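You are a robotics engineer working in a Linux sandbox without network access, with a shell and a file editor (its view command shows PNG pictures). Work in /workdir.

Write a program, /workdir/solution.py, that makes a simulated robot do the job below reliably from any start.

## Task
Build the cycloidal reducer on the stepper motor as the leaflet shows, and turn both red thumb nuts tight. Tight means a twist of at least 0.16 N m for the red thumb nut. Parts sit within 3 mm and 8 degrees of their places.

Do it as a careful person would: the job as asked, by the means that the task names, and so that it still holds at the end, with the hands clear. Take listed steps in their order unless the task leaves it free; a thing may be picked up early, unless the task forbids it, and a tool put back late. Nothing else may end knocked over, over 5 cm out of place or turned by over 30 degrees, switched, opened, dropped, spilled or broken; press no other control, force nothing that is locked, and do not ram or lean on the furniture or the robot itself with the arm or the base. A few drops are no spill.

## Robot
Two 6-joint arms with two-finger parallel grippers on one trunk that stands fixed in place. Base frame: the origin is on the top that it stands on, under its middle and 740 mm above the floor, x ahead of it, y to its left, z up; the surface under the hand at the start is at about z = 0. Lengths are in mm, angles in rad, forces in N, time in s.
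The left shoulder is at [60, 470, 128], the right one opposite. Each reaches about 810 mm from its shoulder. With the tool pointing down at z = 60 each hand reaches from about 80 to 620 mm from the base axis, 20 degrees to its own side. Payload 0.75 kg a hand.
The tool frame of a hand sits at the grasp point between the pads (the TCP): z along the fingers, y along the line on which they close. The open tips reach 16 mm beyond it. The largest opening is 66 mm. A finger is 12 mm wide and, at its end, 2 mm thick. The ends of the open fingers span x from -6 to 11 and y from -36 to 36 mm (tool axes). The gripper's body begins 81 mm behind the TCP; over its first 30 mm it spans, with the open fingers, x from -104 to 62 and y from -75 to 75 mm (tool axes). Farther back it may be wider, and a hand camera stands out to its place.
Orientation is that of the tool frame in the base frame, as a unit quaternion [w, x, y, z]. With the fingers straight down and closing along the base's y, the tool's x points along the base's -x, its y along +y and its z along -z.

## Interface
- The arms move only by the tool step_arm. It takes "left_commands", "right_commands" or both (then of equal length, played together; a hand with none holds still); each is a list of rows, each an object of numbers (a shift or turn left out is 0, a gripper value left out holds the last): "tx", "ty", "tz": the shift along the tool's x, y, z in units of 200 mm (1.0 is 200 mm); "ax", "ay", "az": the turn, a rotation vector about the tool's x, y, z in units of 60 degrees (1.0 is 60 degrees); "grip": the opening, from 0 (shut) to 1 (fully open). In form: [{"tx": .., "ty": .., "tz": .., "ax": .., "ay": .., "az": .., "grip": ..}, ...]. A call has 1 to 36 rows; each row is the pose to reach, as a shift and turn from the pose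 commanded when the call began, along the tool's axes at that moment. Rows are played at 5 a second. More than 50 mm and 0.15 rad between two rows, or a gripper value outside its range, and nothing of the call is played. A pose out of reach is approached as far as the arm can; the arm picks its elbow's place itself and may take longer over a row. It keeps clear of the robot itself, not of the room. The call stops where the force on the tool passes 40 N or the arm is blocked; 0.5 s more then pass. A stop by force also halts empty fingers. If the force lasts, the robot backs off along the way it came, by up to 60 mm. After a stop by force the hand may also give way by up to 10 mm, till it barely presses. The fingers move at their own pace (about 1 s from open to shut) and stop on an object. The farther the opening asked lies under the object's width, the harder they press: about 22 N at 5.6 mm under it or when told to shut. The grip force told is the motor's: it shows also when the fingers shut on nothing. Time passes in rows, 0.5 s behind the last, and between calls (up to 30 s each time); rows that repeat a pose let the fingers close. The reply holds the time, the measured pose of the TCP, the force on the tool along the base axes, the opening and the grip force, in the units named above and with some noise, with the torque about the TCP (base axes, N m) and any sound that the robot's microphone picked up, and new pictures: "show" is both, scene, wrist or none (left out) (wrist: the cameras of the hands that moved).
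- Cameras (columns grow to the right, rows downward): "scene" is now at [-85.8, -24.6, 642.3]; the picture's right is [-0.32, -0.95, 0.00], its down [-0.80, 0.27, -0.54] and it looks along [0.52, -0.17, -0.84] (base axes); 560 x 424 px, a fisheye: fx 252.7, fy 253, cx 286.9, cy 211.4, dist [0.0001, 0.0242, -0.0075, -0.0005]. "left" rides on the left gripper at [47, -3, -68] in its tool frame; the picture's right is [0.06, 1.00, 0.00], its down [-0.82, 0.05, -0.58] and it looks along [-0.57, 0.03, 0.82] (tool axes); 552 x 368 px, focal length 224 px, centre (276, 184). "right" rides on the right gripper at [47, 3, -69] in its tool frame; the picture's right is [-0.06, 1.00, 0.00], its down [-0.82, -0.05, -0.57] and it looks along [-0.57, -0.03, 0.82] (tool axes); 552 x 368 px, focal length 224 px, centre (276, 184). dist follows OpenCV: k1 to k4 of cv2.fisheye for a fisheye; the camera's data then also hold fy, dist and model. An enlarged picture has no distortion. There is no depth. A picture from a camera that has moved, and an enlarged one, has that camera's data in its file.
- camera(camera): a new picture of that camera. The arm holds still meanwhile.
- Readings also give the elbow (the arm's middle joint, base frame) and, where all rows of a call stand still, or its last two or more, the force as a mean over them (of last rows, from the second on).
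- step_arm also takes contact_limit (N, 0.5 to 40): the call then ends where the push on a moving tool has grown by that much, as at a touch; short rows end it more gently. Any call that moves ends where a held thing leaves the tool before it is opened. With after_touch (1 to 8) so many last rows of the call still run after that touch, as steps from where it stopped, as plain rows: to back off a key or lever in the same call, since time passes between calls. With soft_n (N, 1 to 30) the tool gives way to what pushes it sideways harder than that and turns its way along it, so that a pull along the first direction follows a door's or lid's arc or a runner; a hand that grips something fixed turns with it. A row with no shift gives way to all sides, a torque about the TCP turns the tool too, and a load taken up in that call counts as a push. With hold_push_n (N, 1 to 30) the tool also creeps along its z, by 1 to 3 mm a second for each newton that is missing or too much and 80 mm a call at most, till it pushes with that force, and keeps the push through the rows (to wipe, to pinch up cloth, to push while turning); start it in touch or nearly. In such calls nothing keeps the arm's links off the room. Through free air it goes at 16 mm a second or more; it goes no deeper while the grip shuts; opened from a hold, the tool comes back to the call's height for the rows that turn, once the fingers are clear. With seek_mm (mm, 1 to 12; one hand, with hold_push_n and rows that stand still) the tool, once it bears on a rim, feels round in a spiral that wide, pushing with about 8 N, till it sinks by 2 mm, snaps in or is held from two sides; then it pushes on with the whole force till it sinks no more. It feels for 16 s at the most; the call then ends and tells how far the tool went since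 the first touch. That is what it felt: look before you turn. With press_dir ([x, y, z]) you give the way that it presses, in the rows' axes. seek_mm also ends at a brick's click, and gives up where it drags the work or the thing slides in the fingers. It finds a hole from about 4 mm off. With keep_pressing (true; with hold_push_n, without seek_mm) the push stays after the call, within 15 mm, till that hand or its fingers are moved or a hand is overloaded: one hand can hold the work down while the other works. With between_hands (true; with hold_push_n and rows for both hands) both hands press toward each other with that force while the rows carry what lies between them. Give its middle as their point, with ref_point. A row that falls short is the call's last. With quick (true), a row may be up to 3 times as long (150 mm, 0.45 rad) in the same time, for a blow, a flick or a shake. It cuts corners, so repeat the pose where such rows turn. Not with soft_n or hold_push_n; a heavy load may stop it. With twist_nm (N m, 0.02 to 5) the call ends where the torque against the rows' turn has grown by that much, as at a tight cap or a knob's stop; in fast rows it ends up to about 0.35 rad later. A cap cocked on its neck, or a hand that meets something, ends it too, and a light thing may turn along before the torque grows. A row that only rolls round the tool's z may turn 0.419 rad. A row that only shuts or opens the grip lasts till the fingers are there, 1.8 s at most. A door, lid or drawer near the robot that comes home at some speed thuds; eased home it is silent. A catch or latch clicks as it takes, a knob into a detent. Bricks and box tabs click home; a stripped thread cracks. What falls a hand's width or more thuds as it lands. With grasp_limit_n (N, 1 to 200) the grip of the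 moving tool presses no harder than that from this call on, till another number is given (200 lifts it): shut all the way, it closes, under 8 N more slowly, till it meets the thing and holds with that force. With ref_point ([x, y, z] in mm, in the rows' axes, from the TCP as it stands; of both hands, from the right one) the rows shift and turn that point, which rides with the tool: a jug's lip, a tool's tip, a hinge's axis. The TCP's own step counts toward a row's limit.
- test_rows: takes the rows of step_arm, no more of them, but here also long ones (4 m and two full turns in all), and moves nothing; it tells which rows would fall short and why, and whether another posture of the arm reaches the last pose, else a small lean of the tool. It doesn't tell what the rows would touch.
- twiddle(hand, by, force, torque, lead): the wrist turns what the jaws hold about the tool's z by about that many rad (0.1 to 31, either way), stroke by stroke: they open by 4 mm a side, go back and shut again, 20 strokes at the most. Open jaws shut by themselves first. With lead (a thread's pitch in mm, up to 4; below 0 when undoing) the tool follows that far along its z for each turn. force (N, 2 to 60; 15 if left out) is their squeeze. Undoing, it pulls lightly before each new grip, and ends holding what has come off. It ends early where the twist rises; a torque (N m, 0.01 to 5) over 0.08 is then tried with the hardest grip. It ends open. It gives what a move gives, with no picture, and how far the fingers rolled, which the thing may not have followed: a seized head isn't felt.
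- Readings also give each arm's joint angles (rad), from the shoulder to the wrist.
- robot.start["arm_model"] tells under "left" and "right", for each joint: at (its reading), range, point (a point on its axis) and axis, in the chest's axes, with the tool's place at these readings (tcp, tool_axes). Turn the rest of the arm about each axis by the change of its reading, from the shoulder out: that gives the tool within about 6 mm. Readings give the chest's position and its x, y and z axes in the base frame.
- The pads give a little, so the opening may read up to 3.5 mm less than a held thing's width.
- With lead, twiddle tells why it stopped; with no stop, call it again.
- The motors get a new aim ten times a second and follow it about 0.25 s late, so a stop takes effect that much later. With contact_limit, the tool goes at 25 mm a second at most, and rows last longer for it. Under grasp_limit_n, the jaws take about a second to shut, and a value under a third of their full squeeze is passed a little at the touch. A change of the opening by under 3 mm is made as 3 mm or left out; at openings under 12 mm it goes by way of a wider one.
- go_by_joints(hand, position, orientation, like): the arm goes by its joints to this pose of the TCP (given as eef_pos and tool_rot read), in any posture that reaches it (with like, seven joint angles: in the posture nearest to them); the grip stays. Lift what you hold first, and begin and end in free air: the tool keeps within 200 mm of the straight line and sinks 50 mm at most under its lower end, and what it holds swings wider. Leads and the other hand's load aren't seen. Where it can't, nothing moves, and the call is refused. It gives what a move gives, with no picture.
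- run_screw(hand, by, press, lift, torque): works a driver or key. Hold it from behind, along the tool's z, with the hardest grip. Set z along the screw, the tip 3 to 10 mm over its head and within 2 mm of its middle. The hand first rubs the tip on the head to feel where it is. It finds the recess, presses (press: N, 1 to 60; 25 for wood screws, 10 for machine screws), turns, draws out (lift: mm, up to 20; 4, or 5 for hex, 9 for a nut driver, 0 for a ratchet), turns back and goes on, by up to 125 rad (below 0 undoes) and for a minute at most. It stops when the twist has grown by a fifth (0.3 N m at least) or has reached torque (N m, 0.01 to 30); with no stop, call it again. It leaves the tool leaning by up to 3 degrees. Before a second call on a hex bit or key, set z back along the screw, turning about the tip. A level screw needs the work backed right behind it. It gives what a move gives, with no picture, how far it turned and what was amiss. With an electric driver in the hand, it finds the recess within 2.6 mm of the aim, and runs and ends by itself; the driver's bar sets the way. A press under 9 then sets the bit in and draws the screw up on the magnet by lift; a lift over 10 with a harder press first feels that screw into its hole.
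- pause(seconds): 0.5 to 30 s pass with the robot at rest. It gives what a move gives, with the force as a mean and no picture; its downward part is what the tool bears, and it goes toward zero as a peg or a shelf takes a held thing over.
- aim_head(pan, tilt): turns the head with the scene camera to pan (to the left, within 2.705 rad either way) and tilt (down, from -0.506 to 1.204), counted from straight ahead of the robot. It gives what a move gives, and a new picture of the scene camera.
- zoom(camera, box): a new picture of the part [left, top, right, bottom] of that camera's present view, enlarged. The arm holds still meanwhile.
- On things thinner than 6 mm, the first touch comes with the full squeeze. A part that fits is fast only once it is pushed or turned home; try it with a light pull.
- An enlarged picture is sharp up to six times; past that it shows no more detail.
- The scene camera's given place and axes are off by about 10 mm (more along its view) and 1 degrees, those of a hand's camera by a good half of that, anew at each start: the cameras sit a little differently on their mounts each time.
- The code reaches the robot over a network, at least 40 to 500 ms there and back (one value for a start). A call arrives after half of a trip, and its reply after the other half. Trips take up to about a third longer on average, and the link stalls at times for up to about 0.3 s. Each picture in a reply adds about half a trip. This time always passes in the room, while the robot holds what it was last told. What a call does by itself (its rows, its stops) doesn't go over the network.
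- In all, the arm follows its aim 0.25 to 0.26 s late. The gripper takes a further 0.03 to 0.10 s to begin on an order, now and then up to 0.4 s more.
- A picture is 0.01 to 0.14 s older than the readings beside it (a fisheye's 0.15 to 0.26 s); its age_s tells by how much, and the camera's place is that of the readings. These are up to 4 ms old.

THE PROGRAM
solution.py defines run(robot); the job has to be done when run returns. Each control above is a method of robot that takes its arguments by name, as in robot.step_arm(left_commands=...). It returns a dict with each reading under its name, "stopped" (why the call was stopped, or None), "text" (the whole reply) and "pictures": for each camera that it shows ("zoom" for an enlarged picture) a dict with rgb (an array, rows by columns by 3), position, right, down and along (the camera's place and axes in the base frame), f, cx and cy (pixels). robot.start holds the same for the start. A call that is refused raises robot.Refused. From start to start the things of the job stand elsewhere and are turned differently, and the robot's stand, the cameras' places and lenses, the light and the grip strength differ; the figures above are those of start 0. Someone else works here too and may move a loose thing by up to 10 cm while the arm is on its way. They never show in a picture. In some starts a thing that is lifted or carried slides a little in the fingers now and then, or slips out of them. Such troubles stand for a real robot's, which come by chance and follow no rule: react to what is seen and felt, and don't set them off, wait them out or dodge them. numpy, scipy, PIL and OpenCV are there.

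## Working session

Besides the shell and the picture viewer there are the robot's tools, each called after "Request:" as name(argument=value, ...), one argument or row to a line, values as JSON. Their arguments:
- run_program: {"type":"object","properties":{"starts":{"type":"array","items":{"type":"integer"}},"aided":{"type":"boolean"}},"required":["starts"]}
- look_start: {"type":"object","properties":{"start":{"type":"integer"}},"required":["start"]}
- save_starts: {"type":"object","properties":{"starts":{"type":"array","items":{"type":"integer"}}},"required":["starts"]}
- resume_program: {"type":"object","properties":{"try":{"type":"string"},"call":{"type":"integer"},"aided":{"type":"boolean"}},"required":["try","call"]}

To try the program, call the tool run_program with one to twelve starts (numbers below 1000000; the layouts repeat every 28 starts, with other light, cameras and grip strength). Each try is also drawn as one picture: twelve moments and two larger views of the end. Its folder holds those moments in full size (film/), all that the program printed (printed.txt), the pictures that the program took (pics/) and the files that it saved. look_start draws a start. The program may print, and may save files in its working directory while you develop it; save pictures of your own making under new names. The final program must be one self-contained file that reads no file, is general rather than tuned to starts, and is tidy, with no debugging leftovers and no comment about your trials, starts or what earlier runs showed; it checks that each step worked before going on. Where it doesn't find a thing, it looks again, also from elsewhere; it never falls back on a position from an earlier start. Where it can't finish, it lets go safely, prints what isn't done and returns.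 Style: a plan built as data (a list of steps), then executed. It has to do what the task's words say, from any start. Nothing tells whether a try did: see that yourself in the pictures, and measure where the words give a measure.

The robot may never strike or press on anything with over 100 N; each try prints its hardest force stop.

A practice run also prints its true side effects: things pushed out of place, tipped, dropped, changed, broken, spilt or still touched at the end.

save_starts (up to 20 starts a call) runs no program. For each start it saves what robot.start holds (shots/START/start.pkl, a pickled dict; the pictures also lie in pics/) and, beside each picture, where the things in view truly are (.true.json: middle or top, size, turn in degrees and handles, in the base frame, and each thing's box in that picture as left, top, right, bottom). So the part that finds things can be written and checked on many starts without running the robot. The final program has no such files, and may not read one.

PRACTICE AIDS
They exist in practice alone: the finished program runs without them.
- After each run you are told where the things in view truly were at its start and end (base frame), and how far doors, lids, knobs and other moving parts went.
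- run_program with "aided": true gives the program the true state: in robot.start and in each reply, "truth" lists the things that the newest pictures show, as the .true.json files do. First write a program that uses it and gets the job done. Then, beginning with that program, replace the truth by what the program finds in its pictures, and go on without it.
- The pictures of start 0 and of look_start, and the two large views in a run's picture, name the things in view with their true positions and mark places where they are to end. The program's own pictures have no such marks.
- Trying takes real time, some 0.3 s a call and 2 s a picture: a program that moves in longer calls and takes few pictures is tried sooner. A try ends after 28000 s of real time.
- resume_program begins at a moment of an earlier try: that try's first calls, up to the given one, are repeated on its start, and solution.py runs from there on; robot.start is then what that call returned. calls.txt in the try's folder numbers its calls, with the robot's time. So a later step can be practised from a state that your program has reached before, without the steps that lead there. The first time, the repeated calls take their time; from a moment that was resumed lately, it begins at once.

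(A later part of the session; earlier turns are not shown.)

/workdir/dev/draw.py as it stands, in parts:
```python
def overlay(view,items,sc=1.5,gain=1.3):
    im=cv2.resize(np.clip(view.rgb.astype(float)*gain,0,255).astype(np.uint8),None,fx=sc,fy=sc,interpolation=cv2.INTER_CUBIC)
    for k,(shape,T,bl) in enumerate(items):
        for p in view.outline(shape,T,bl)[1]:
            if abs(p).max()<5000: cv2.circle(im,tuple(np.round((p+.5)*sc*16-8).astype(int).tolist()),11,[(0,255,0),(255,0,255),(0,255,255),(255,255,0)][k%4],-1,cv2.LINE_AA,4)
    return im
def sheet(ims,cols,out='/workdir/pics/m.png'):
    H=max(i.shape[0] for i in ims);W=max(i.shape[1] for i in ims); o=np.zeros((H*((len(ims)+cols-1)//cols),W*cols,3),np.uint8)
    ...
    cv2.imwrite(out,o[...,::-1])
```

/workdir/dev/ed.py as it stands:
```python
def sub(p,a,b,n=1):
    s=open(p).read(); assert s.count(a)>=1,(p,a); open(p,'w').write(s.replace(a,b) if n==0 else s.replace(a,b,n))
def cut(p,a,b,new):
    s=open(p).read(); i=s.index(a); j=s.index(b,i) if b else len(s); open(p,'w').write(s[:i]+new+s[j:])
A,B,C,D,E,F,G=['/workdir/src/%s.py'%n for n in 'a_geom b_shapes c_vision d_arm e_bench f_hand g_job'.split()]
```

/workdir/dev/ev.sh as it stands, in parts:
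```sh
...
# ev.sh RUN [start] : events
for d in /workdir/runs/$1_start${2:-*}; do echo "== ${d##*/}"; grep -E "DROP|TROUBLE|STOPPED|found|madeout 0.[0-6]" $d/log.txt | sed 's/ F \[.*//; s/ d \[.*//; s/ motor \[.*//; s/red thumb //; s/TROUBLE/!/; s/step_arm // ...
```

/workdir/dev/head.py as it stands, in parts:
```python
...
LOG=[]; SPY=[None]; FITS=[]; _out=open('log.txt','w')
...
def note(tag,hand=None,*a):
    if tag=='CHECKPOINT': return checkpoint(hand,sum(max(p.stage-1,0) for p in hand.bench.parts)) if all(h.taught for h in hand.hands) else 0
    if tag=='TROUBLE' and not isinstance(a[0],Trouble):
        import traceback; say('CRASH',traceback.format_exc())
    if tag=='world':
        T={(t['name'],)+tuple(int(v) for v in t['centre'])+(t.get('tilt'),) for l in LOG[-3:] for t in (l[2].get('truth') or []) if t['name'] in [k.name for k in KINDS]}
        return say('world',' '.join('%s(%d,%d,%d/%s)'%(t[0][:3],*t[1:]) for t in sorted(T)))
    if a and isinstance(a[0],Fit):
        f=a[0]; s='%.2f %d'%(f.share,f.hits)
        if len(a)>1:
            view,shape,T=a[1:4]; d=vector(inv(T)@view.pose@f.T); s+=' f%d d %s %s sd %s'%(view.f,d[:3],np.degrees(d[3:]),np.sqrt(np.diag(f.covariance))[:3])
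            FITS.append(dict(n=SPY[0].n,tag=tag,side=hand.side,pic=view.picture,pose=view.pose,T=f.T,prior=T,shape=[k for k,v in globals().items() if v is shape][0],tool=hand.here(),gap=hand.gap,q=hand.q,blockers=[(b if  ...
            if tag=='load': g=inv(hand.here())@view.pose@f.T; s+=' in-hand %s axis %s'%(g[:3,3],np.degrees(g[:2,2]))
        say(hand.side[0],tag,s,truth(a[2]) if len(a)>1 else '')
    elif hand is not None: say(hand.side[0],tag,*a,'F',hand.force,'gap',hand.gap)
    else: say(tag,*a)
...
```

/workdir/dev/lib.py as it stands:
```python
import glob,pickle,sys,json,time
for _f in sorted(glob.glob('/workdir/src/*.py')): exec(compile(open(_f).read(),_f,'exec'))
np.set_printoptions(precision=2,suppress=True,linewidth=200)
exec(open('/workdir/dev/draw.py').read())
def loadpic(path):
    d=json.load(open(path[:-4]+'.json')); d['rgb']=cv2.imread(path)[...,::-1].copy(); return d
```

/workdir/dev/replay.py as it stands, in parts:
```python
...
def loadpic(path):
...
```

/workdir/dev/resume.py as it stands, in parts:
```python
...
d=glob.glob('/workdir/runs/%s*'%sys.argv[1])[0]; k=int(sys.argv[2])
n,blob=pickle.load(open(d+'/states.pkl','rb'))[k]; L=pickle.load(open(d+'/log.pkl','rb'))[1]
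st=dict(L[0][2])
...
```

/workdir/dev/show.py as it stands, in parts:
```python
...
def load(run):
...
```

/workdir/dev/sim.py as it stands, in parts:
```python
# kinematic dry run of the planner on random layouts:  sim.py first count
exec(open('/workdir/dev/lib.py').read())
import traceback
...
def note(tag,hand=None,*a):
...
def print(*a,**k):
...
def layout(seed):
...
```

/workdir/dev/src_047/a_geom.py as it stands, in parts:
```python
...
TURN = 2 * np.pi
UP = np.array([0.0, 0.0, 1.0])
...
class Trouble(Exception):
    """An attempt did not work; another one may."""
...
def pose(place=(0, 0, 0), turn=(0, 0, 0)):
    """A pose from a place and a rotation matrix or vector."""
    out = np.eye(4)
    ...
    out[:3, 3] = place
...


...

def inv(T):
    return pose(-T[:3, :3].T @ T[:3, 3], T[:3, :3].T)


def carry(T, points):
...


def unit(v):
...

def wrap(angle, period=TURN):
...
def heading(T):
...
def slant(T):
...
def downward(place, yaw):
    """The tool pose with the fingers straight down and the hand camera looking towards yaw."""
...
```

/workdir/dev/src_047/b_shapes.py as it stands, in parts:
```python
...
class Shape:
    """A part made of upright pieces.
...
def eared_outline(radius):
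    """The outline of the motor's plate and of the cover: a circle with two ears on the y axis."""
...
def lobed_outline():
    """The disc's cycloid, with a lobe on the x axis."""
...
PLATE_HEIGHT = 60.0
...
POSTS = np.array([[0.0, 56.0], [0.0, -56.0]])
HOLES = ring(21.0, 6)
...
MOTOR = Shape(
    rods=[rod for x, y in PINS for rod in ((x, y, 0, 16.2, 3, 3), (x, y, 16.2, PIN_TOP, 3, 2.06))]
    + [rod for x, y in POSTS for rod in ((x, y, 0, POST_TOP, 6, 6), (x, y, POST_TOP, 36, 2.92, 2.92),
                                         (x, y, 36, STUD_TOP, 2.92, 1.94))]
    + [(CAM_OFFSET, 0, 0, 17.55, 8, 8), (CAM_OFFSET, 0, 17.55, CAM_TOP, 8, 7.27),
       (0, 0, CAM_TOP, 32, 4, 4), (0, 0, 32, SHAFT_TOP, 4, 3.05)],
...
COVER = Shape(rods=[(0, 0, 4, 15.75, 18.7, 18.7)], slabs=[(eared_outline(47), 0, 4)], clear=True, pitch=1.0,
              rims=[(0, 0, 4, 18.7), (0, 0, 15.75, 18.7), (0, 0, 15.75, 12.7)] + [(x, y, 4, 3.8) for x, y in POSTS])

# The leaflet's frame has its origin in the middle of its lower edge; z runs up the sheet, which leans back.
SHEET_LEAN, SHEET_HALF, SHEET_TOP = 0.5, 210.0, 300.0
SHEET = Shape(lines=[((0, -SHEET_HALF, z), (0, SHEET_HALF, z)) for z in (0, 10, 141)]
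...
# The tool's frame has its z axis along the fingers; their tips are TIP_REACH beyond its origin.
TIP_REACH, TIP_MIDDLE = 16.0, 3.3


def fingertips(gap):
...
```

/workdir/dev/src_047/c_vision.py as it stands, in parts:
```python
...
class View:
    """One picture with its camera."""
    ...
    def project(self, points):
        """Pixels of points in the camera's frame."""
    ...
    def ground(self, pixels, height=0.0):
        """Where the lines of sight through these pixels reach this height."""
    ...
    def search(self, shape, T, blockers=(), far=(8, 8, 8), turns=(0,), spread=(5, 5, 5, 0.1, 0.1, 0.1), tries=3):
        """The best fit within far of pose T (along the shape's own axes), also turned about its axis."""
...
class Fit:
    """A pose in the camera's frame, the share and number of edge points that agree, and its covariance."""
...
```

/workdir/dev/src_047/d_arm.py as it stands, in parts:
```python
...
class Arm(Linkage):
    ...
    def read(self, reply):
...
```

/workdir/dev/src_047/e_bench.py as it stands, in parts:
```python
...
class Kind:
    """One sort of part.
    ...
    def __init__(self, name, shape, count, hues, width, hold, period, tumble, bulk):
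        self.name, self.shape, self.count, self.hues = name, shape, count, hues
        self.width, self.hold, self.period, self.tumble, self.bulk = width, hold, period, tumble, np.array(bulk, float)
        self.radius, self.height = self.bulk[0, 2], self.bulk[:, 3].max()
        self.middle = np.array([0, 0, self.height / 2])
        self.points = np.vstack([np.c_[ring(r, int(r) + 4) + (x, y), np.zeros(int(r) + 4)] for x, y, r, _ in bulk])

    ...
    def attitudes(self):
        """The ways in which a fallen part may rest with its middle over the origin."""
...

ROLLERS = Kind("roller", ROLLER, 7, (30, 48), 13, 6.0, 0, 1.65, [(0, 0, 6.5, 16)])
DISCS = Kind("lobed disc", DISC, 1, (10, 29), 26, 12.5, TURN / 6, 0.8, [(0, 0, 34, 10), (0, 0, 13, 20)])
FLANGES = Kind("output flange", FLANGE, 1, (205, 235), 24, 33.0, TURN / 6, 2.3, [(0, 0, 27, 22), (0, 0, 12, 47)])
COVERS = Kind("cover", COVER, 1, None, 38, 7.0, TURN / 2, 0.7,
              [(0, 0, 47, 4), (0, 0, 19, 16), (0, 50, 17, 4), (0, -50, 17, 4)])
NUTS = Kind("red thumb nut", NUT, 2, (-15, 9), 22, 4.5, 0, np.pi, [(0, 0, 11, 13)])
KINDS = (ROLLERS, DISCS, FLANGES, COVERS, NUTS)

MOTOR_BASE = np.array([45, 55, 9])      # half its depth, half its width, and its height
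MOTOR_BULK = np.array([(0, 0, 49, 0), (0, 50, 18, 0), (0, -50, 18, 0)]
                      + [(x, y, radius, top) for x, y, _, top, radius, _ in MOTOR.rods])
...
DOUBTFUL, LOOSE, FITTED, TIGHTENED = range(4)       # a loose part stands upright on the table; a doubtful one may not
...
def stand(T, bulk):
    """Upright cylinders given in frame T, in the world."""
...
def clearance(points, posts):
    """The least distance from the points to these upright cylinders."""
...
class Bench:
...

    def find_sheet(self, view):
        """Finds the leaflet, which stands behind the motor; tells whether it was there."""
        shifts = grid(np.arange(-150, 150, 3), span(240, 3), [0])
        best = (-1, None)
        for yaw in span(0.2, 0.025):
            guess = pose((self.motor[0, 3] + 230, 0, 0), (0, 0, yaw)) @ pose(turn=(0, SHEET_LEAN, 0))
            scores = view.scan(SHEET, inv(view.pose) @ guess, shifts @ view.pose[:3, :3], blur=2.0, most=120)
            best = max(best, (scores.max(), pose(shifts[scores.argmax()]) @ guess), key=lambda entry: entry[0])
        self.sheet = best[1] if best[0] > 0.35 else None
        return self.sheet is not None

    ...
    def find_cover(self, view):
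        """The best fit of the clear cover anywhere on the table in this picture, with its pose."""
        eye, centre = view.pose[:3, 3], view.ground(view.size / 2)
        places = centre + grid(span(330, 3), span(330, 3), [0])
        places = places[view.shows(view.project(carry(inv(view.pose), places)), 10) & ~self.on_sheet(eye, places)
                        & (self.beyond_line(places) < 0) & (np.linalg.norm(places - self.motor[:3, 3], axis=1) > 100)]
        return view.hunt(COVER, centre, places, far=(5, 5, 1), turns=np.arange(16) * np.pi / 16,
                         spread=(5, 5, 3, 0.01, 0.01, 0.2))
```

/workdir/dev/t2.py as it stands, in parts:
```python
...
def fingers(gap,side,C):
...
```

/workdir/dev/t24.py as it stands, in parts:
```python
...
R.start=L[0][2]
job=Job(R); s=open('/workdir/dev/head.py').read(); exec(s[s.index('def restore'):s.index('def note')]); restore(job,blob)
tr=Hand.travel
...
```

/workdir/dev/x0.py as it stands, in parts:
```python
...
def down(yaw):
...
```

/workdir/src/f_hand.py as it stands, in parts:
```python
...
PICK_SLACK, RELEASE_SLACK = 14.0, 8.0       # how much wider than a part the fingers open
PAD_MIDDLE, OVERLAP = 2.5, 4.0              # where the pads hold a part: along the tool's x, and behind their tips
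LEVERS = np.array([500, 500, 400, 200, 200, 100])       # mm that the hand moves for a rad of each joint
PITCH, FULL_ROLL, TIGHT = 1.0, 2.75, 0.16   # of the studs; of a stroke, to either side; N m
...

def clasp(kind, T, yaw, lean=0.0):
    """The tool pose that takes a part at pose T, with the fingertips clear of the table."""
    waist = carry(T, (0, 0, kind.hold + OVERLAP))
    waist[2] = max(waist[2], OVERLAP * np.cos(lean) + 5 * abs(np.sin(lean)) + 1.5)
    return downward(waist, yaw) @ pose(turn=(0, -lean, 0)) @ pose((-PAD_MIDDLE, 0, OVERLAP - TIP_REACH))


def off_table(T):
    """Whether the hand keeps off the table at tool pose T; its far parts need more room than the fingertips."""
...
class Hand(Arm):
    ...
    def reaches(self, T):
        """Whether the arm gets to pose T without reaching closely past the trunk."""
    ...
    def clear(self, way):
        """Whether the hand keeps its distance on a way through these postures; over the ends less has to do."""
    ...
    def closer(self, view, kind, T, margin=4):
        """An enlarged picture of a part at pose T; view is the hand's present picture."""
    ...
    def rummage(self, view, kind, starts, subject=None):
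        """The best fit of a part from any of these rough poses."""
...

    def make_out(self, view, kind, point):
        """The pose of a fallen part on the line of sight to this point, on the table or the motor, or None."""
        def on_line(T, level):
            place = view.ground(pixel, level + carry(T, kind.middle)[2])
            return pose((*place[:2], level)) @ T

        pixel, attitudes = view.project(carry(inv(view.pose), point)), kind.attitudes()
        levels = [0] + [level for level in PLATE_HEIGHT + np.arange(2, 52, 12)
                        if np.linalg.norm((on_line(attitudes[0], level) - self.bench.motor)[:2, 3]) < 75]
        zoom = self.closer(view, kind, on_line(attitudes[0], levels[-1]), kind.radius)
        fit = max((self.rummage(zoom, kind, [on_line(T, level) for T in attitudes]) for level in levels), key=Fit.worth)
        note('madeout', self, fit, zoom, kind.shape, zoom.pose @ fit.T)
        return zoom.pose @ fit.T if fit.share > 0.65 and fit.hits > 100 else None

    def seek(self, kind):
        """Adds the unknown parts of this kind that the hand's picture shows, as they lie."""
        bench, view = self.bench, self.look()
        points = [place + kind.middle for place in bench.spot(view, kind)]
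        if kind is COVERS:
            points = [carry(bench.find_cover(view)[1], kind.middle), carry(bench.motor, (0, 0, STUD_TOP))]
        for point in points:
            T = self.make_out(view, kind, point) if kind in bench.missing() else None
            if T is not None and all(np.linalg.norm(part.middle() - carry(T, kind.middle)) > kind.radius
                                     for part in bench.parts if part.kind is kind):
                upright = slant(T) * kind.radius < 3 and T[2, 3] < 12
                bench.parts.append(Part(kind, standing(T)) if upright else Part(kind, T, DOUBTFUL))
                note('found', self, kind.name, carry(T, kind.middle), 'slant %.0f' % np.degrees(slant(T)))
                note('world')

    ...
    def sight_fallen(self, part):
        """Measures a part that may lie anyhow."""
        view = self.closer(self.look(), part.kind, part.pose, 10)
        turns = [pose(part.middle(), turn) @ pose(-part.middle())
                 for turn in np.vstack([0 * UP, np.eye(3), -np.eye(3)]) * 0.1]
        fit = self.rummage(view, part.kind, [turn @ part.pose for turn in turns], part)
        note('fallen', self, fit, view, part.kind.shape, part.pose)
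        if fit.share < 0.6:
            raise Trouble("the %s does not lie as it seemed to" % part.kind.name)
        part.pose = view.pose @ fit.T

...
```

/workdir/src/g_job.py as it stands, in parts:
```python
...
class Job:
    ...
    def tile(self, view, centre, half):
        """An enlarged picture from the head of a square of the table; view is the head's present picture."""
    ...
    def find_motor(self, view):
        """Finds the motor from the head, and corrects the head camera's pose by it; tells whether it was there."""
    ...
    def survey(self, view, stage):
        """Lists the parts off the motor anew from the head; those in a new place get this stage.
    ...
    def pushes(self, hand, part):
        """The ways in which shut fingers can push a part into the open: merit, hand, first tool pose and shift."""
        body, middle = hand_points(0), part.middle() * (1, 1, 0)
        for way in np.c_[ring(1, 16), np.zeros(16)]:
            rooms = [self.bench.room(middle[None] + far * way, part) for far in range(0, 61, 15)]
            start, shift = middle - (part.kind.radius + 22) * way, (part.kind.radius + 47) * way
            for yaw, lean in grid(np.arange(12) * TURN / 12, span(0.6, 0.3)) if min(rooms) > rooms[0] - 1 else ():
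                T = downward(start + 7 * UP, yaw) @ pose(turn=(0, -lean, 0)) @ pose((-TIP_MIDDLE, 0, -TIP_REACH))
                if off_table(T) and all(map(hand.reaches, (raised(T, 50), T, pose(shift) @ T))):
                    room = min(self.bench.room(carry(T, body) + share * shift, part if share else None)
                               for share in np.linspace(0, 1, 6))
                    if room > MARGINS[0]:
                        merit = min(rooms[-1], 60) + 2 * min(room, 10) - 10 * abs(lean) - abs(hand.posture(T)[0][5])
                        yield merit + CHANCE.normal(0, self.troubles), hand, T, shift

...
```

```bash
cd /workdir
cat > dev/t49.py <<'EOF'
exec(open('/workdir/dev/lib.py').read())
import re
for d in sorted(glob.glob('/workdir/runs/03[5-9]_*')+glob.glob('/workdir/runs/04[278]_*')):
    try: FITS,LOG=pickle.load(open(d+'/log.pkl','rb'))
    except Exception: continue
    for f in FITS:
        if f['tag']!='madeout': continue
        kind=[k for k in KINDS if k.shape is globals()[f['shape']]][0]; T=f['pose']@f['T']; m=carry(T,kind.middle)
        l=[l for l in open(d+'/log.txt') if l.startswith('[%d]'%f['n']) and 'madeout' in l]
        same=[g for g in FITS if g['tag']=='madeout' and g['n']==f['n']]; l=l[[g is f for g in same].index(True)]
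        w=l.split(); share,hits=float(w[3]),int(w[4]); sd=np.array(re.findall(r'sd \[([^\]]*)\]',l)[0].split(),float)
        if share<=.65 or hits<=100: continue
        tr=[np.linalg.norm(np.array(t['centre'])-m) for c in LOG[max(0,f['n']-8):f['n']+1] for t in (c[2].get('truth') or []) if t['name']==kind.name]
        print(d[-11:].replace('_start',':'),f['n'],kind.name[:3],'%.2f'%share,hits,'sd %.2f'%np.linalg.norm(sd),'low %.0f'%carry(T,kind.shape.corners)[:,2].min(),'sl %.0f'%np.degrees(slant(T)),'cos %.1f'%abs(unit(f['T'][:3,3])@f['T'][:3,2]),'OK' if min(tr,default=99)<22 else 'FALSE %s'%m.round())
EOF
python3 dev/t49.py > /tmp/t49.txt; grep FALSE /tmp/t49.txt; python3 - <<'EOF'
import numpy as np
R={}
for l in open('/tmp/t49.txt'):
    w=l.split()
    if w[-1]=='OK': R.setdefault(w[2],[]).append([float(w[i]) for i in (3,6,8,12)])
for k,v in R.items():
    v=np.array(v); print(k,len(v),'share',np.percentile(v[:,0],[0,50]),'sd',np.percentile(v[:,1],[50,90,100]),'low',np.sort(v[:,2]).astype(int).tolist(),'cos',v[:,3].min())
EOF
```

```text
048:53 199 cov 0.74 121 sd 0.37 low 56 sl 4 cos 0.9 FALSE [336. -19.  68.]
048:53 215 cov 0.86 418 sd 1.08 low 72 sl 39 cos 0.0 FALSE [397. -17. 108.]
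048:53 253 cov 0.75 119 sd 0.40 low 58 sl 2 cos 0.8 FALSE [339. -16.  69.]
048:53 267 cov 0.85 404 sd 2.00 low 21 sl 30 cos 0.0 FALSE [309. 219.  51.]
048:53 312 cov 0.71 278 sd 5.11 low 71 sl 27 cos 0.0 FALSE [293. 104. 100.]
048:53 323 cov 0.67 369 sd 3.37 low -20 sl 34 cos 0.0 FALSE [ 503. -106.   14.]
rol 47 share [0.75 0.92] sd [1.23  3.288 4.37 ] low [-4, -3, -3, -3, -2, -2, -2, -2, -2, -1, -1, -1, -1, -1, -1, -1, -1, 0, 0, 0, 0, 0, 0, 0, 0, 0, 0, 1, 1, 1, 1, 1, 2, 2, 2, 3, 3, 3, 4, 4, 5, 11, 59, 59, 60, 61, 61] cos 0.0
lob 16 share [0.79  0.965] sd [0.19 0.31 0.36] low [-4, -3, -2, -2, -2, -2, -1, 8, 8, 8, 8, 8, 9, 59, 59, 77] cos 0.7
red 21 share [0.88 0.96] sd [0.91 2.31 2.44] low [-2, -2, -2, -1, -1, -1, -1, -1, -1, -1, -1, 0, 0, 0, 0, 0, 0, 0, 1, 89, 90] cos 0.3
out 25 share [0.66 0.81] sd [0.19  0.386 0.54 ] low [-5, -4, -3, -3, -3, -3, -2, -2, -2, -2, -2, -2, -2, -2, -2, -2, -1, -1, -1, -1, -1, -1, 0, 62, 69] cos 0.0
cov 5 share [0.85 0.88] sd [0.21  0.216 0.22 ] low [-1, 0, 0, 1, 86] cos 0.9
```

```bash
cd /workdir; cat dev/lib.py | head -40; ls runs/048_start53/pics | grep -v json | awk 'NR>1' | tr '\n' ' ' | cut -c1-1800; grep -l "lob([-0-9,]*/1[5-8][0-9])" runs/*/log.txt
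```

```text
import glob,pickle,sys,json,time
for _f in sorted(glob.glob('/workdir/src/*.py')): exec(compile(open(_f).read(),_f,'exec'))
np.set_printoptions(precision=2,suppress=True,linewidth=200)
exec(open('/workdir/dev/draw.py').read())
def loadpic(path):
    d=json.load(open(path[:-4]+'.json')); d['rgb']=cv2.imread(path)[...,::-1].copy(); return d
488_right.png 489_zoom.png 498_right.png 499_zoom.png 502_right.png 511_right.png 512_zoom.png 514_right.png 515_zoom.png 517_right.png 518_zoom.png 529_scene.png 530_zoom.png 531_zoom.png 533_right.png 534_zoom.png 536_right.png 537_zoom.png 539_right.png 540_zoom.png 543_scene.png 544_zoom.png 545_zoom.png 547_right.png 548_zoom.png 550_right.png 551_zoom.png 559_right.png 560_zoom.png 564_left.png 565_zoom.png 569_left.png 570_zoom.png 573_scene.png 574_zoom.png 575_zoom.png 577_right.png 578_zoom.png 582_left.png 583_zoom.png 585_left.png 586_zoom.png 590_scene.png 591_zoom.png 592_zoom.png 594_right.png 595_zoom.png 598_left.png 599_zoom.png 602_left.png 603_zoom.png 612_left.png 613_zoom.png 616_left.png 617_zoom.png 626_right.png 627_zoom.png 629_right.png 630_zoom.png 632_right.png 633_zoom.png 636_right.png 637_zoom.png 653_right.png 654_zoom.png 657_right.png 658_zoom.png 662_right.png 663_zoom.png 666_right.png 667_zoom.png 670_right.png 671_zoom.png 673_right.png 674_zoom.png 676_right.png 677_zoom.png 681_right.png 687_scene.png 688_zoom.png 689_zoom.png 691_right.png 693_right.png 694_zoom.png 696_right.png 697_zoom.png 699_scene.png 700_zoom.png 701_zoom.png 703_right.png 704_zoom.png 706_right.png 707_zoom.png 709_right.png 710_zoom.png 712_right.png 713_zoom.png 725_scene.png 726_zoom.png 727_zoom.png 729_right.png 730_zoom.png 731_zoom.png 733_right.png 735_right.png 736_zoom.png 737_zoom.png 740_right.png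 741_zoom.png 745_left.png 746_zoom.png 749_right.png 750_zoom.png 752_right.png 753_zoom.png 755_scene.png 756_zoom.png 757_zoom.png 759_right.png 760_zoom.png 763_left.png 764_zoom.png 767_scene.png 768_zoom.png 769_zoom.png 772_left.png 773_zoom.png 775_left.png 776_zoom.png 778_left.png 779_zoom.png 780_zoom.png 783_right.png 787_left.png 788_zoom
runs/036_start56/log.txt
```

```bash
cd /workdir; sed 's/if share<=.65 or hits<=100: continue/if share>.65 or share<.45 or hits<=100: continue/' dev/t49.py > /tmp/t49b.py; python3 /tmp/t49b.py | grep -v " cov " ; cat dev/draw.py; grep -E "lob" runs/036_start56/log.txt | grep -E "world|DROP" | head -3 | cut -c1-200; grep -n "madeout" runs/036_start56/log.txt | tail -5 | cut -c1-120; python3 mont.py 3 0.8 runs/048_start53/pics/{689_zoom,691_right,703_right,706_right,740_right,749_right}.png
```

```text
035:41 388 red 0.49 155 sd 0.91 low -1 sl 152 cos 0.8 FALSE [ 127. -198.   10.]
035:41 392 red 0.50 156 sd 7.00 low -3 sl 165 cos 1.0 FALSE [ 124. -199.    6.]
035:41 413 red 0.51 133 sd 0.83 low 0 sl 17 cos 0.7 FALSE [ 128. -197.    9.]
035:41 428 red 0.57 170 sd 6.05 low -5 sl 162 cos 1.0 FALSE [ 125. -198.    4.]
035:41 436 red 0.60 139 sd 5.65 low -1 sl 47 cos 0.9 FALSE [ 125. -199.   10.]
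035:41 455 red 0.51 168 sd 1.27 low 1 sl 147 cos 0.8 FALSE [ 150. -175.   13.]
035:41 459 red 0.51 167 sd 0.76 low -3 sl 138 cos 0.8 FALSE [ 151. -174.    9.]
035:41 473 red 0.46 142 sd 7.74 low -4 sl 126 cos 1.0 FALSE [ 152. -178.    8.]
035:41 477 red 0.58 173 sd 3.24 low -4 sl 150 cos 1.0 FALSE [ 151. -174.    7.]
035:41 499 red 0.51 160 sd 0.91 low -5 sl 150 cos 0.9 OK
035:41 503 red 0.53 134 sd 0.78 low 2 sl 56 cos 0.7 FALSE [ 147. -164.   13.]
035:41 507 red 0.46 145 sd 7.03 low -5 sl 138 cos 1.0 FALSE [ 147. -163.    7.]
035:41 532 red 0.55 172 sd 1.44 low 0 sl 171 cos 0.9 FALSE [ 145. -166.    8.]
035:41 536 red 0.54 175 sd 0.99 low -5 sl 133 cos 0.8 FALSE [ 150. -164.    7.]
035:41 554 red 0.55 133 sd 1.18 low 3 sl 160 cos 0.8 FALSE [ 148. -165.   12.]
047:53 405 out 0.61 365 sd 0.18 low -3 sl 120 cos 0.7 OK
047:53 408 out 0.59 351 sd 0.18 low -2 sl 120 cos 0.7 OK
047:53 412 out 0.65 391 sd 0.24 low -3 sl 120 cos 0.0 OK
047:53 425 out 0.64 394 sd 0.22 low -3 sl 120 cos 0.2 OK
048:53 12 out 0.61 370 sd 0.20 low -3 sl 120 cos 0.4 OK
048:53 59 out 0.64 377 sd 0.18 low -2 sl 122 cos 0.8 OK
def overlay(view,items,sc=1.5,gain=1.3):
    im=cv2.resize(np.clip(view.rgb.astype(float)*gain,0,255).astype(np.uint8),None,fx=sc,fy=sc,interpolation=cv2.INTER_CUBIC)
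    for k,(shape,T,bl) in enumerate(items):
        for p in view.outline(shape,T,bl)[1]:
            if abs(p).max()<5000: cv2.circle(im,tuple(np.round((p+.5)*sc*16-8).astype(int).tolist()),11,[(0,255,0),(255,0,255),(0,255,255),(255,255,0)][k%4],-1,cv2.LINE_AA,4)
    return im
def sheet(ims,cols,out='/workdir/pics/m.png'):
    H=max(i.shape[0] for i in ims);W=max(i.shape[1] for i in ims); o=np.zeros((H*((len(ims)+cols-1)//cols),W*cols,3),np.uint8)
    for k,i in enumerate(ims): o[k//cols*H:k//cols*H+i.shape[0],k%cols*W:k%cols*W+i.shape[1]]=i
    cv2.imwrite(out,o[...,::-1])
[259] DROP lobed disc [277.64 -42.75 107.17] motor [274.78 -42.7 ]
[267] world cov(233,-335,8/0) lob(406,89,10/180) out(298,-179,24/0) red(88,-300,7/0) red(390,-154,7/0) rol(245,-46,68/0) rol(246,-13,68/0) rol(271,-68,68/0) rol(271,7,68/0) rol(303,-60,68/0) rol(303,0
[270] world cov(233,-335,8/0) lob(406,89,10/180) out(298,-179,24/0) red(88,-300,7/0) red(390,-154,7/0) rol(245,-46,68/0) rol(246,-13,68/0) rol(271,-68,68/0) rol(271,7,68/0) rol(303,-60,68/0) rol(303,0
180:[281] l madeout 0.79 363 f544 d [ 0. -0.  0.] [-0.  0.  0.] sd [0.04 0.08 0.17] T:l-106/180
190:[292] l madeout 0.80 366 f543 d [-0. -0. -0.] [-0.  0. -0.] sd [0.06 0.07 0.18] T:l-106/180
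200:[303] l madeout 0.81 370 f543 d [ 0.  0. -0.] [ 0. -0. -0.] sd [0.09 0.04 0.18] T:l-106/180
210:[314] l madeout 0.80 369 f537 d [ 0. -0.  0.] [-0. -0.  0.] sd [0.04 0.07 0.17] T:l-106/180
220:[325] l madeout 0.80 367 f544 d [-0.  0.  0.] [0. 0. 0.] sd [0.07 0.06 0.17] T:l-106/180
```

View /workdir/pics/m.png

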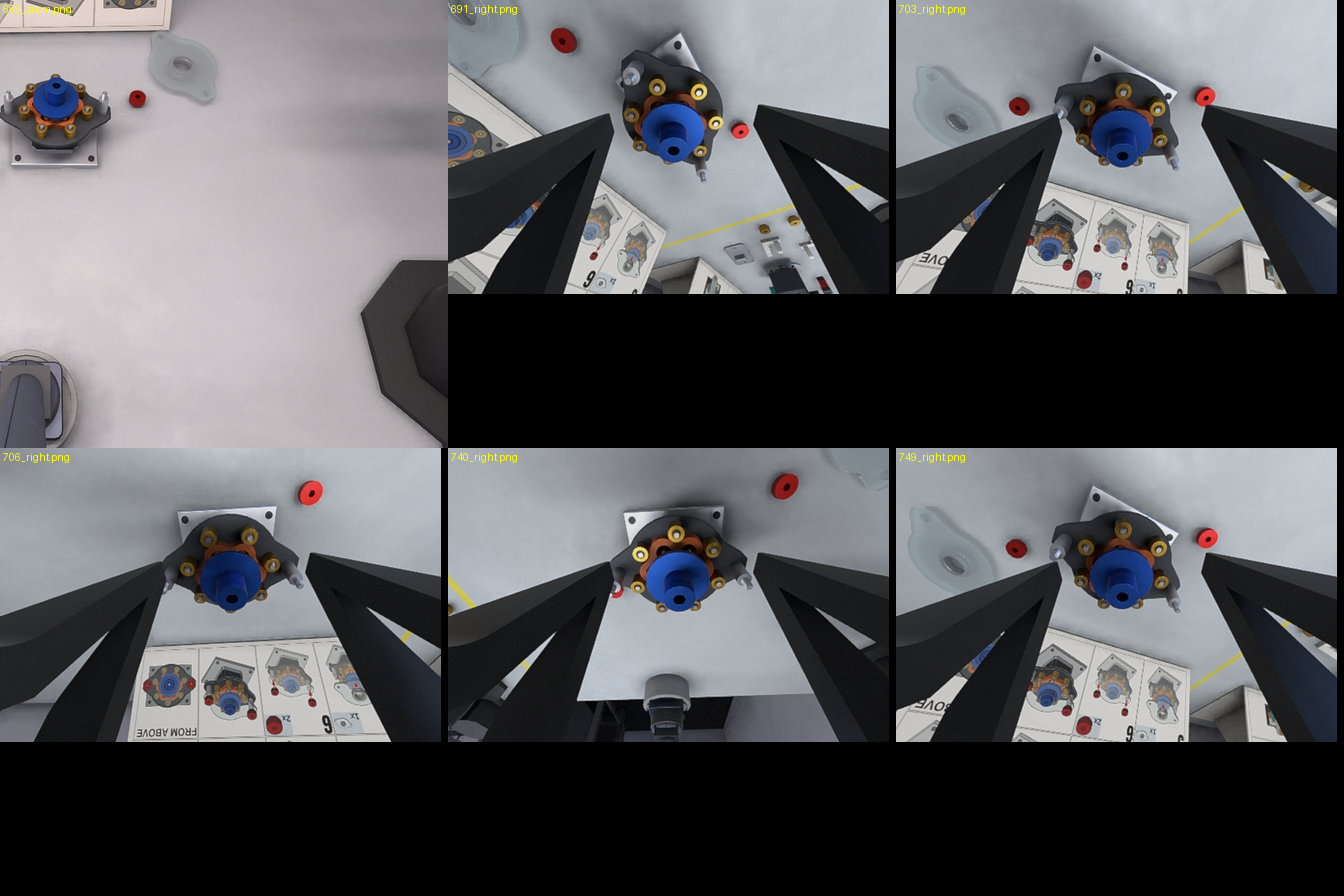

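```bash
cd /workdir; cat > /tmp/e2.py <<'EOF'
exec(open('/workdir/dev/ed.py').read())
sub(A,'''def inv(T):''','''def backed(T, distance):
    """Tool pose T, drawn back along the fingers."""
    return T @ pose((0, 0, -distance))


def inv(T):''')
sub(B,'''
# The leaflet's frame''','''DISC_BACK = Shape(slabs=[(lobed_outline(), 10.2, 20)],
                  rims=[(0, 0, 0, 13), (0, 0, 20, 8.64)] + [(x, y, 20, 6.93) for x, y in HOLES])
COVER_BACK = Shape(slabs=[(eared_outline(47), 11.75, 15.75)], clear=True, pitch=1.0,
                   rims=[(0, 0, 0, 12.7), (0, 0, 15.75, 12.7)] + [(x, y, 15.75, 3.8) for x, y in POSTS])

# The leaflet's frame''')
sub(E,'''        self.middle = np.array([0, 0, self.height / 2])
''','''        self.middle, self.waist = np.array([0, 0, self.height / 2]), np.array([0, 0, hold + OVERLAP])
''')
sub(E,'''ROLLERS = Kind(''','''class Upturned(Kind):
    """A flat sort of part as it lies upside down.  The fingers close along its x axis turned by across, and aside."""

    def __init__(self, kind, shape, width, hold, across, aside):
        super().__init__(kind.name, shape, 0, kind.hues, width, hold, kind.period, 0, kind.bulk)
        self.across, self.waist[0], self.bulk[:, 3] = across, aside, self.height
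        self.flip = pose(2 * self.middle, (np.pi, 0, 0))

    def square(self, T, yaw):
        return yaw + wrap(heading(T) + self.across + TURN / 4 - yaw, self.period)


ROLLERS = Kind(''')
sub(E,'''KINDS = (ROLLERS, DISCS, FLANGES, COVERS, NUTS)
''','''KINDS = (ROLLERS, DISCS, FLANGES, COVERS, NUTS)
UPTURNED = {DISCS: Upturned(DISCS, DISC_BACK, 58, 10.0, TURN / 12, 0),      # taken between the lobes
            COVERS: Upturned(COVERS, COVER_BACK, 39, 10.5, 0, 27.5)}        # taken by the bore and the rim
''')
sub(F,'''PAD_MIDDLE, OVERLAP = 2.5, 4.0              # where the pads hold a part: along the tool's x, and behind their tips
''','')
sub(B,'''TIP_REACH, TIP_MIDDLE = 16.0, 3.3
''','''TIP_REACH, TIP_MIDDLE = 16.0, 3.3
PAD_MIDDLE, OVERLAP = 2.5, 4.0      # where the pads hold a part: along the tool's x, and behind their tips
''')
sub(F,'''    waist = carry(T, (0, 0, kind.hold + OVERLAP))
''','''    waist = carry(T, kind.waist)
''')
sub(F,'''def clasp(kind''','''def leaning(waist, yaw, lean):
    """The tool pose with the pads at this point and the fingers leaning from straight down towards yaw."""
    return downward(waist, yaw) @ pose(turn=(0, -lean, 0)) @ pose((-PAD_MIDDLE, 0, OVERLAP - TIP_REACH))


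def clasp(kind''')
sub(F,'''    return downward(waist, yaw) @ pose(turn=(0, -lean, 0)) @ pose((-PAD_MIDDLE, 0, OVERLAP - TIP_REACH))


def off''','''    return leaning(waist, yaw, lean)


def off''')
sub(G,'''downward(start + 7 * UP, yaw) @ pose(turn=(0, -lean, 0)) @ pose((-TIP_MIDDLE, 0, -TIP_REACH))''','leaning(start + 10 * UP, yaw, lean)')
EOF
python3 /tmp/e2.py
cat > dev/t50.py <<'EOF'
import sys
A=sys.argv[1:]; sys.argv=sys.argv[:1]; __name__='x'
exec(open('/workdir/dev/sim.py').read())
job=layout(0); b=job.bench; h=job.hands[1]; print(h.limits.T, h.hand)
for x,y in ((150,0),(180,-100),(180,-200),(300,-200),(300,-280),(180,100)):
    print(x,y,''.join('#' if h.reaches(leaning(np.array([x,y,62.]),a,1.3)) else '.' for a in np.arange(24)*TURN/24),''.join('#' if h.reaches(leaning(np.array([x,y,14.]),a,-.65)) else '.' for a in np.arange(24)*TURN/24))
print([ (l,next(z for z in range(0,99) if off_table(leaning(np.array([0,0,z*1.]),0,l)))) for l in (-.75,-.65,.8,1.1,1.2,1.3,1.4)])
EOF
python3 dev/t50.py
```

```text
[[-2.97 -1.74  0.11 -2.97 -1.75 -2.97]
 [ 2.97  1.14  3.03  2.97  2.12  2.97]] 199.75680213699857
150 0 #####.#######.........## ####....################
180 -100 ####..########.......### ########################
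180 -200 ###....########....##### ################..######
300 -200 ##...#######.......##### ########################
300 -280 #....#######......###### ########################
180 100 ...##.#####............. ..............##########
[(-0.75, 13), (-0.65, 6), (0.8, 7), (1.1, 29), (1.2, 38), (1.3, 48), (1.4, 56)]
```

```bash
cd /workdir; cat > /tmp/e3.py <<'EOF'
exec(open('/workdir/dev/ed.py').read())
sub(E,'''        """The best fit of the clear cover anywhere on the table in this picture, with its pose."""''','''        """The best fit of the clear cover, either way up, on the table in this picture, with its pose."""''')
cut(E,'''        return view.hunt(COVER, centre''',None,'''        return max((view.hunt(shape, centre, places, far=(5, 5, 1), turns=np.arange(16) * np.pi / 16,
                              spread=(5, 5, 3, 0.01, 0.01, 0.2)) for shape in (COVER, COVER_BACK)),
                   key=lambda found: found[0])
''')
sub(E,'''    def find_sheet(self''','''    def buries(self, points):
        """Whether some of the points lie deep inside the fitted parts."""
        points = points[points[:, 2] > PLATE_HEIGHT]
        return any(clearance(points, stand(part.pose, part.kind.bulk)) < -14
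                   for part in self.parts if part.stage > LOOSE and len(points))

    def find_sheet(self''')
cut(F,'''    def make_out(self''','''    def seek(self''','''    def make_out(self, view, kind, point):
        """The pose of a fallen part on the line of sight to this point, on the table or the motor, or None."""
        def on_line(T, level):
            place = view.ground(pixel, level + carry(T, kind.middle)[2])
            return pose((*place[:2], level)) @ T

        def fit_at(side, level):
            return self.rummage(zoom, side, [on_line(T, level) for T in side.attitudes()])

        def convincing(fit):
            edge_on = kind.shape.slabs and abs(unit(fit.T[:3, 3]) @ fit.T[:3, 2]) < 0.3
            return (fit.share > (0.55 if kind is FLANGES else 0.65) and fit.hits > 100 and not edge_on
                    and not self.bench.buries(carry(zoom.pose @ fit.T, kind.shape.corners)))

        pixel = view.project(carry(inv(view.pose), point))
        levels = [0] + [level for level in PLATE_HEIGHT + np.arange(2, 52, 12)
                        if np.linalg.norm((on_line(pose(), level) - self.bench.motor)[:2, 3]) < 75]
        zoom = self.closer(view, kind, on_line(pose(), levels[-1]), kind.radius)
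        fits = [max((fit_at(kind, level) for level in levels), key=Fit.worth)]
        if kind in UPTURNED:
            fits.append(fit_at(UPTURNED[kind], 0))
            fits[1].T = fits[1].T @ UPTURNED[kind].flip
        [note('madeout', self, fit, zoom, kind.shape, zoom.pose @ fit.T) for fit in fits]
        fit = max(filter(convincing, fits), key=lambda fit: fit.share, default=None)
        return None if fit is None else zoom.pose @ fit.T

'''.replace("        [note('madeout', self, fit, zoom, kind.shape, zoom.pose @ fit.T) for fit in fits]\n","        note('madeouts', self, fits, zoom, kind.shape)\n"))
sub('/workdir/dev/head.py',"    if tag=='world':","    if tag=='madeouts': return [note('madeout',hand,f,a[1],a[2],a[1].pose@f.T) for f in a[0]]\n    if tag=='world':")
sub(F,'''        if fit.share < 0.6:
            raise Trouble("the %s does not lie''','''        if fit.share < 0.55:
            raise Trouble("the %s does not lie''')
EOF
python3 /tmp/e3.py
cat > dev/t51.py <<'EOF'
import sys
A=sys.argv[1:]; sys.argv=sys.argv[:1]; __name__='x'
exec(open('/workdir/dev/sim.py').read())
job=layout(0); b=job.bench
class Cam:
    def __init__(s,F,files): s.f=list(files); s.F=F
    def zoom(s,**k): return dict(pictures=dict(zoom=loadpic(s.F+s.f.pop(0))))
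_h=View.hunt; R=[]
def hunt(s,shape,*a,**k):
    r=_h(s,shape,*a,**k)
    if shape is not MOTOR: R.append('%s%.2f(%d,%d,%d)'%('U' if shape is COVER else 'B',r[0],*r[1][:3,3]))
    return r
View.hunt=hunt
for F in sorted(glob.glob('/workdir/runs/04[06]_*/pics/'))[int(A[0])::4]+['/workdir/runs/047_start53/pics/']*(A[0]=='0'):
    job.robot=Cam(F,['%03d_zoom.png'%i for i in range(4,9)]); b.parts=[]; R.clear(); t=time.time()
    view=View(loadpic(F+'003_scene.png')); job.find_motor(view); b.find_sheet(job.tile(view,(480,0,0),330)); job.survey(view,LOOSE)
    print(F[-14:-6],*R,'%.0fs'%(time.time()-t))
if A[0]=='0':
    F='/workdir/runs/048_start53/pics/'; job.robot=Cam(F,['688_zoom.png','689_zoom.png']); R.clear(); b.parts=[]
    view=View(loadpic(F+'687_scene.png')); view.pose=job.head_error@view.given; job.survey(view,LOOSE); print(R)
EOF
for i in 0 1 2 3; do OMP_NUM_THREADS=1 python3 dev/t51.py $i > /tmp/t51_$i.txt 2>&1 & done; wait; cat /tmp/t51_?.txt
```

```text
_start14 U0.87(149,-58,2) B0.68(145,-58,0) U0.89(148,-59,3) B0.74(146,-58,-3) 10s
_start18 U0.28(174,104,0) B0.33(7,-15,0) U0.89(333,-289,3) B0.75(330,-288,-3) 9s
_start22 U0.36(362,170,0) B0.39(148,-54,-2) U0.89(265,-302,2) B0.77(262,-300,-5) 9s
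start122 U0.41(289,111,-4) B0.40(149,-50,-1) U0.87(349,-113,3) B0.79(347,-113,-4) 8s
start126 U0.90(131,-59,2) B0.70(127,-59,0) U0.90(130,-59,2) B0.65(128,-59,-2) 9s
_start26 U0.31(-4,-7,-1) B0.32(201,-56,0) U0.89(321,-267,2) B0.78(319,-266,-6) 6s
_start53 U0.29(372,235,0) B0.28(386,266,0) U0.81(356,-263,3) B0.71(352,-261,-2) 5s
['U0.33(-8,-12,0)', 'B0.36(10,13,-1)', 'U0.45(447,-196,1)', 'B0.58(440,-194,3)']
_start15 U0.34(278,118,3) B0.31(290,143,0) U0.90(376,-113,5) B0.77(373,-112,-2) 7s
_start19 U0.28(341,174,0) B0.21(352,200,0) U0.92(50,-292,1) B0.74(49,-289,-4) 8s
_start23 U0.32(371,105,1) B0.30(263,57,0) U0.85(345,-280,2) B0.71(342,-278,-4) 11s
start123 U0.31(446,22,1) B0.35(441,23,1) U0.82(350,-164,3) B0.74(347,-163,-4) 8s
start127 U0.29(279,131,0) B0.33(274,139,0) U0.90(365,-111,4) B0.78(362,-110,-3) 9s
_start27 U0.29(269,28,0) B0.28(266,27,-2) U0.84(282,-337,3) B0.79(280,-335,-5) 7s
_start16 U0.30(398,6,1) B0.34(33,111,2) U0.90(211,-243,3) B0.81(210,-242,-5) 9s
_start20 U0.40(374,87,1) B0.37(243,-39,-1) U0.76(357,-313,3) B0.55(353,-310,-2) 10s
start120 U0.36(194,193,0) B0.29(415,-24,0) U0.90(330,-139,2) B0.80(328,-138,-5) 7s
start124 U0.26(437,-12,0) B0.27(442,-19,0) U0.89(218,-272,4) B0.80(216,-270,-4) 11s
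_start24 U0.35(458,154,-1) B0.35(398,281,2) U0.93(260,-154,4) B0.79(258,-152,-3) 5s
_start17 U0.91(175,71,2) B0.74(171,70,-1) U0.25(200,-132,0) B0.30(200,-132,-2) 9s
_start21 U0.37(230,-55,0) B0.47(234,-58,0) U0.83(355,-229,2) B0.70(349,-226,0) 10s
start121 U0.25(159,1,2) B0.34(164,-45,0) U0.86(354,-215,3) B0.77(351,-214,-5) 11s
start125 U0.35(279,199,0) B0.35(268,203,0) U0.87(370,-180,2) B0.79(368,-179,-5) 11s
_start25 U0.31(397,249,0) B0.31(396,259,0) U0.85(367,-270,3) B0.77(364,-268,-4) 7s
```

```bash
cd /workdir; cat > dev/t52.py <<'EOF'
exec(open('/workdir/dev/lib.py').read())
ims=[]
FITS,LOG=pickle.load(open('/workdir/runs/048_start53/log.pkl','rb'))
def crop(view,shape,T,r=90):
    im=overlay(view,[(shape,T,())],sc=4,gain=1.1); raw=overlay(view,[],sc=4,gain=1.1); c=(view.project(T[:3,3])*4).astype(int); r=int(r*view.f/T[2,3]*4); x,y=max(c[0]-r,0),max(c[1]-r,0)
    return [cv2.resize(i[y:y+2*r,x:x+2*r],(400,400)) for i in (raw,im)]
for f in ('689_zoom','703_right','749_right'):
    view=View(loadpic('/workdir/runs/048_start53/pics/%s.png'%f))
    fit=view.search(COVER_BACK,inv(view.pose)@pose((443,-200,0)),far=(35,35,12),turns=np.arange(16)*np.pi/16,spread=(5,5,5,.03,.03,.2),tries=8)
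    print(fit.share,fit.hits,(view.pose@fit.T)[:3,3]); ims+=crop(view,COVER_BACK,fit.T)
FITS,LOG=pickle.load(open('/workdir/runs/036_start56/log.pkl','rb'))
f=[f for f in FITS if f['tag']=='madeout'][-1]; view=View(f['pic'])
fit=view.search(DISC_BACK,f['T']@pose((0,0,-10)),far=(4,4,4)); print(fit.share,fit.hits,(f['pose']@fit.T)[:3,3]); ims+=crop(view,DISC_BACK,fit.T,45)
sheet(ims,4)
EOF
python3 dev/t52.py
```

```text
0.7680561 344.08914 [ 441.39 -193.93  -14.18]
0.58138436 263.36713 [ 435.82 -205.54   12.76]
0.61196965 277.22226 [ 435.98 -205.85   12.53]
0.9902439 406.0 [399.75  77.19  -2.27]
```

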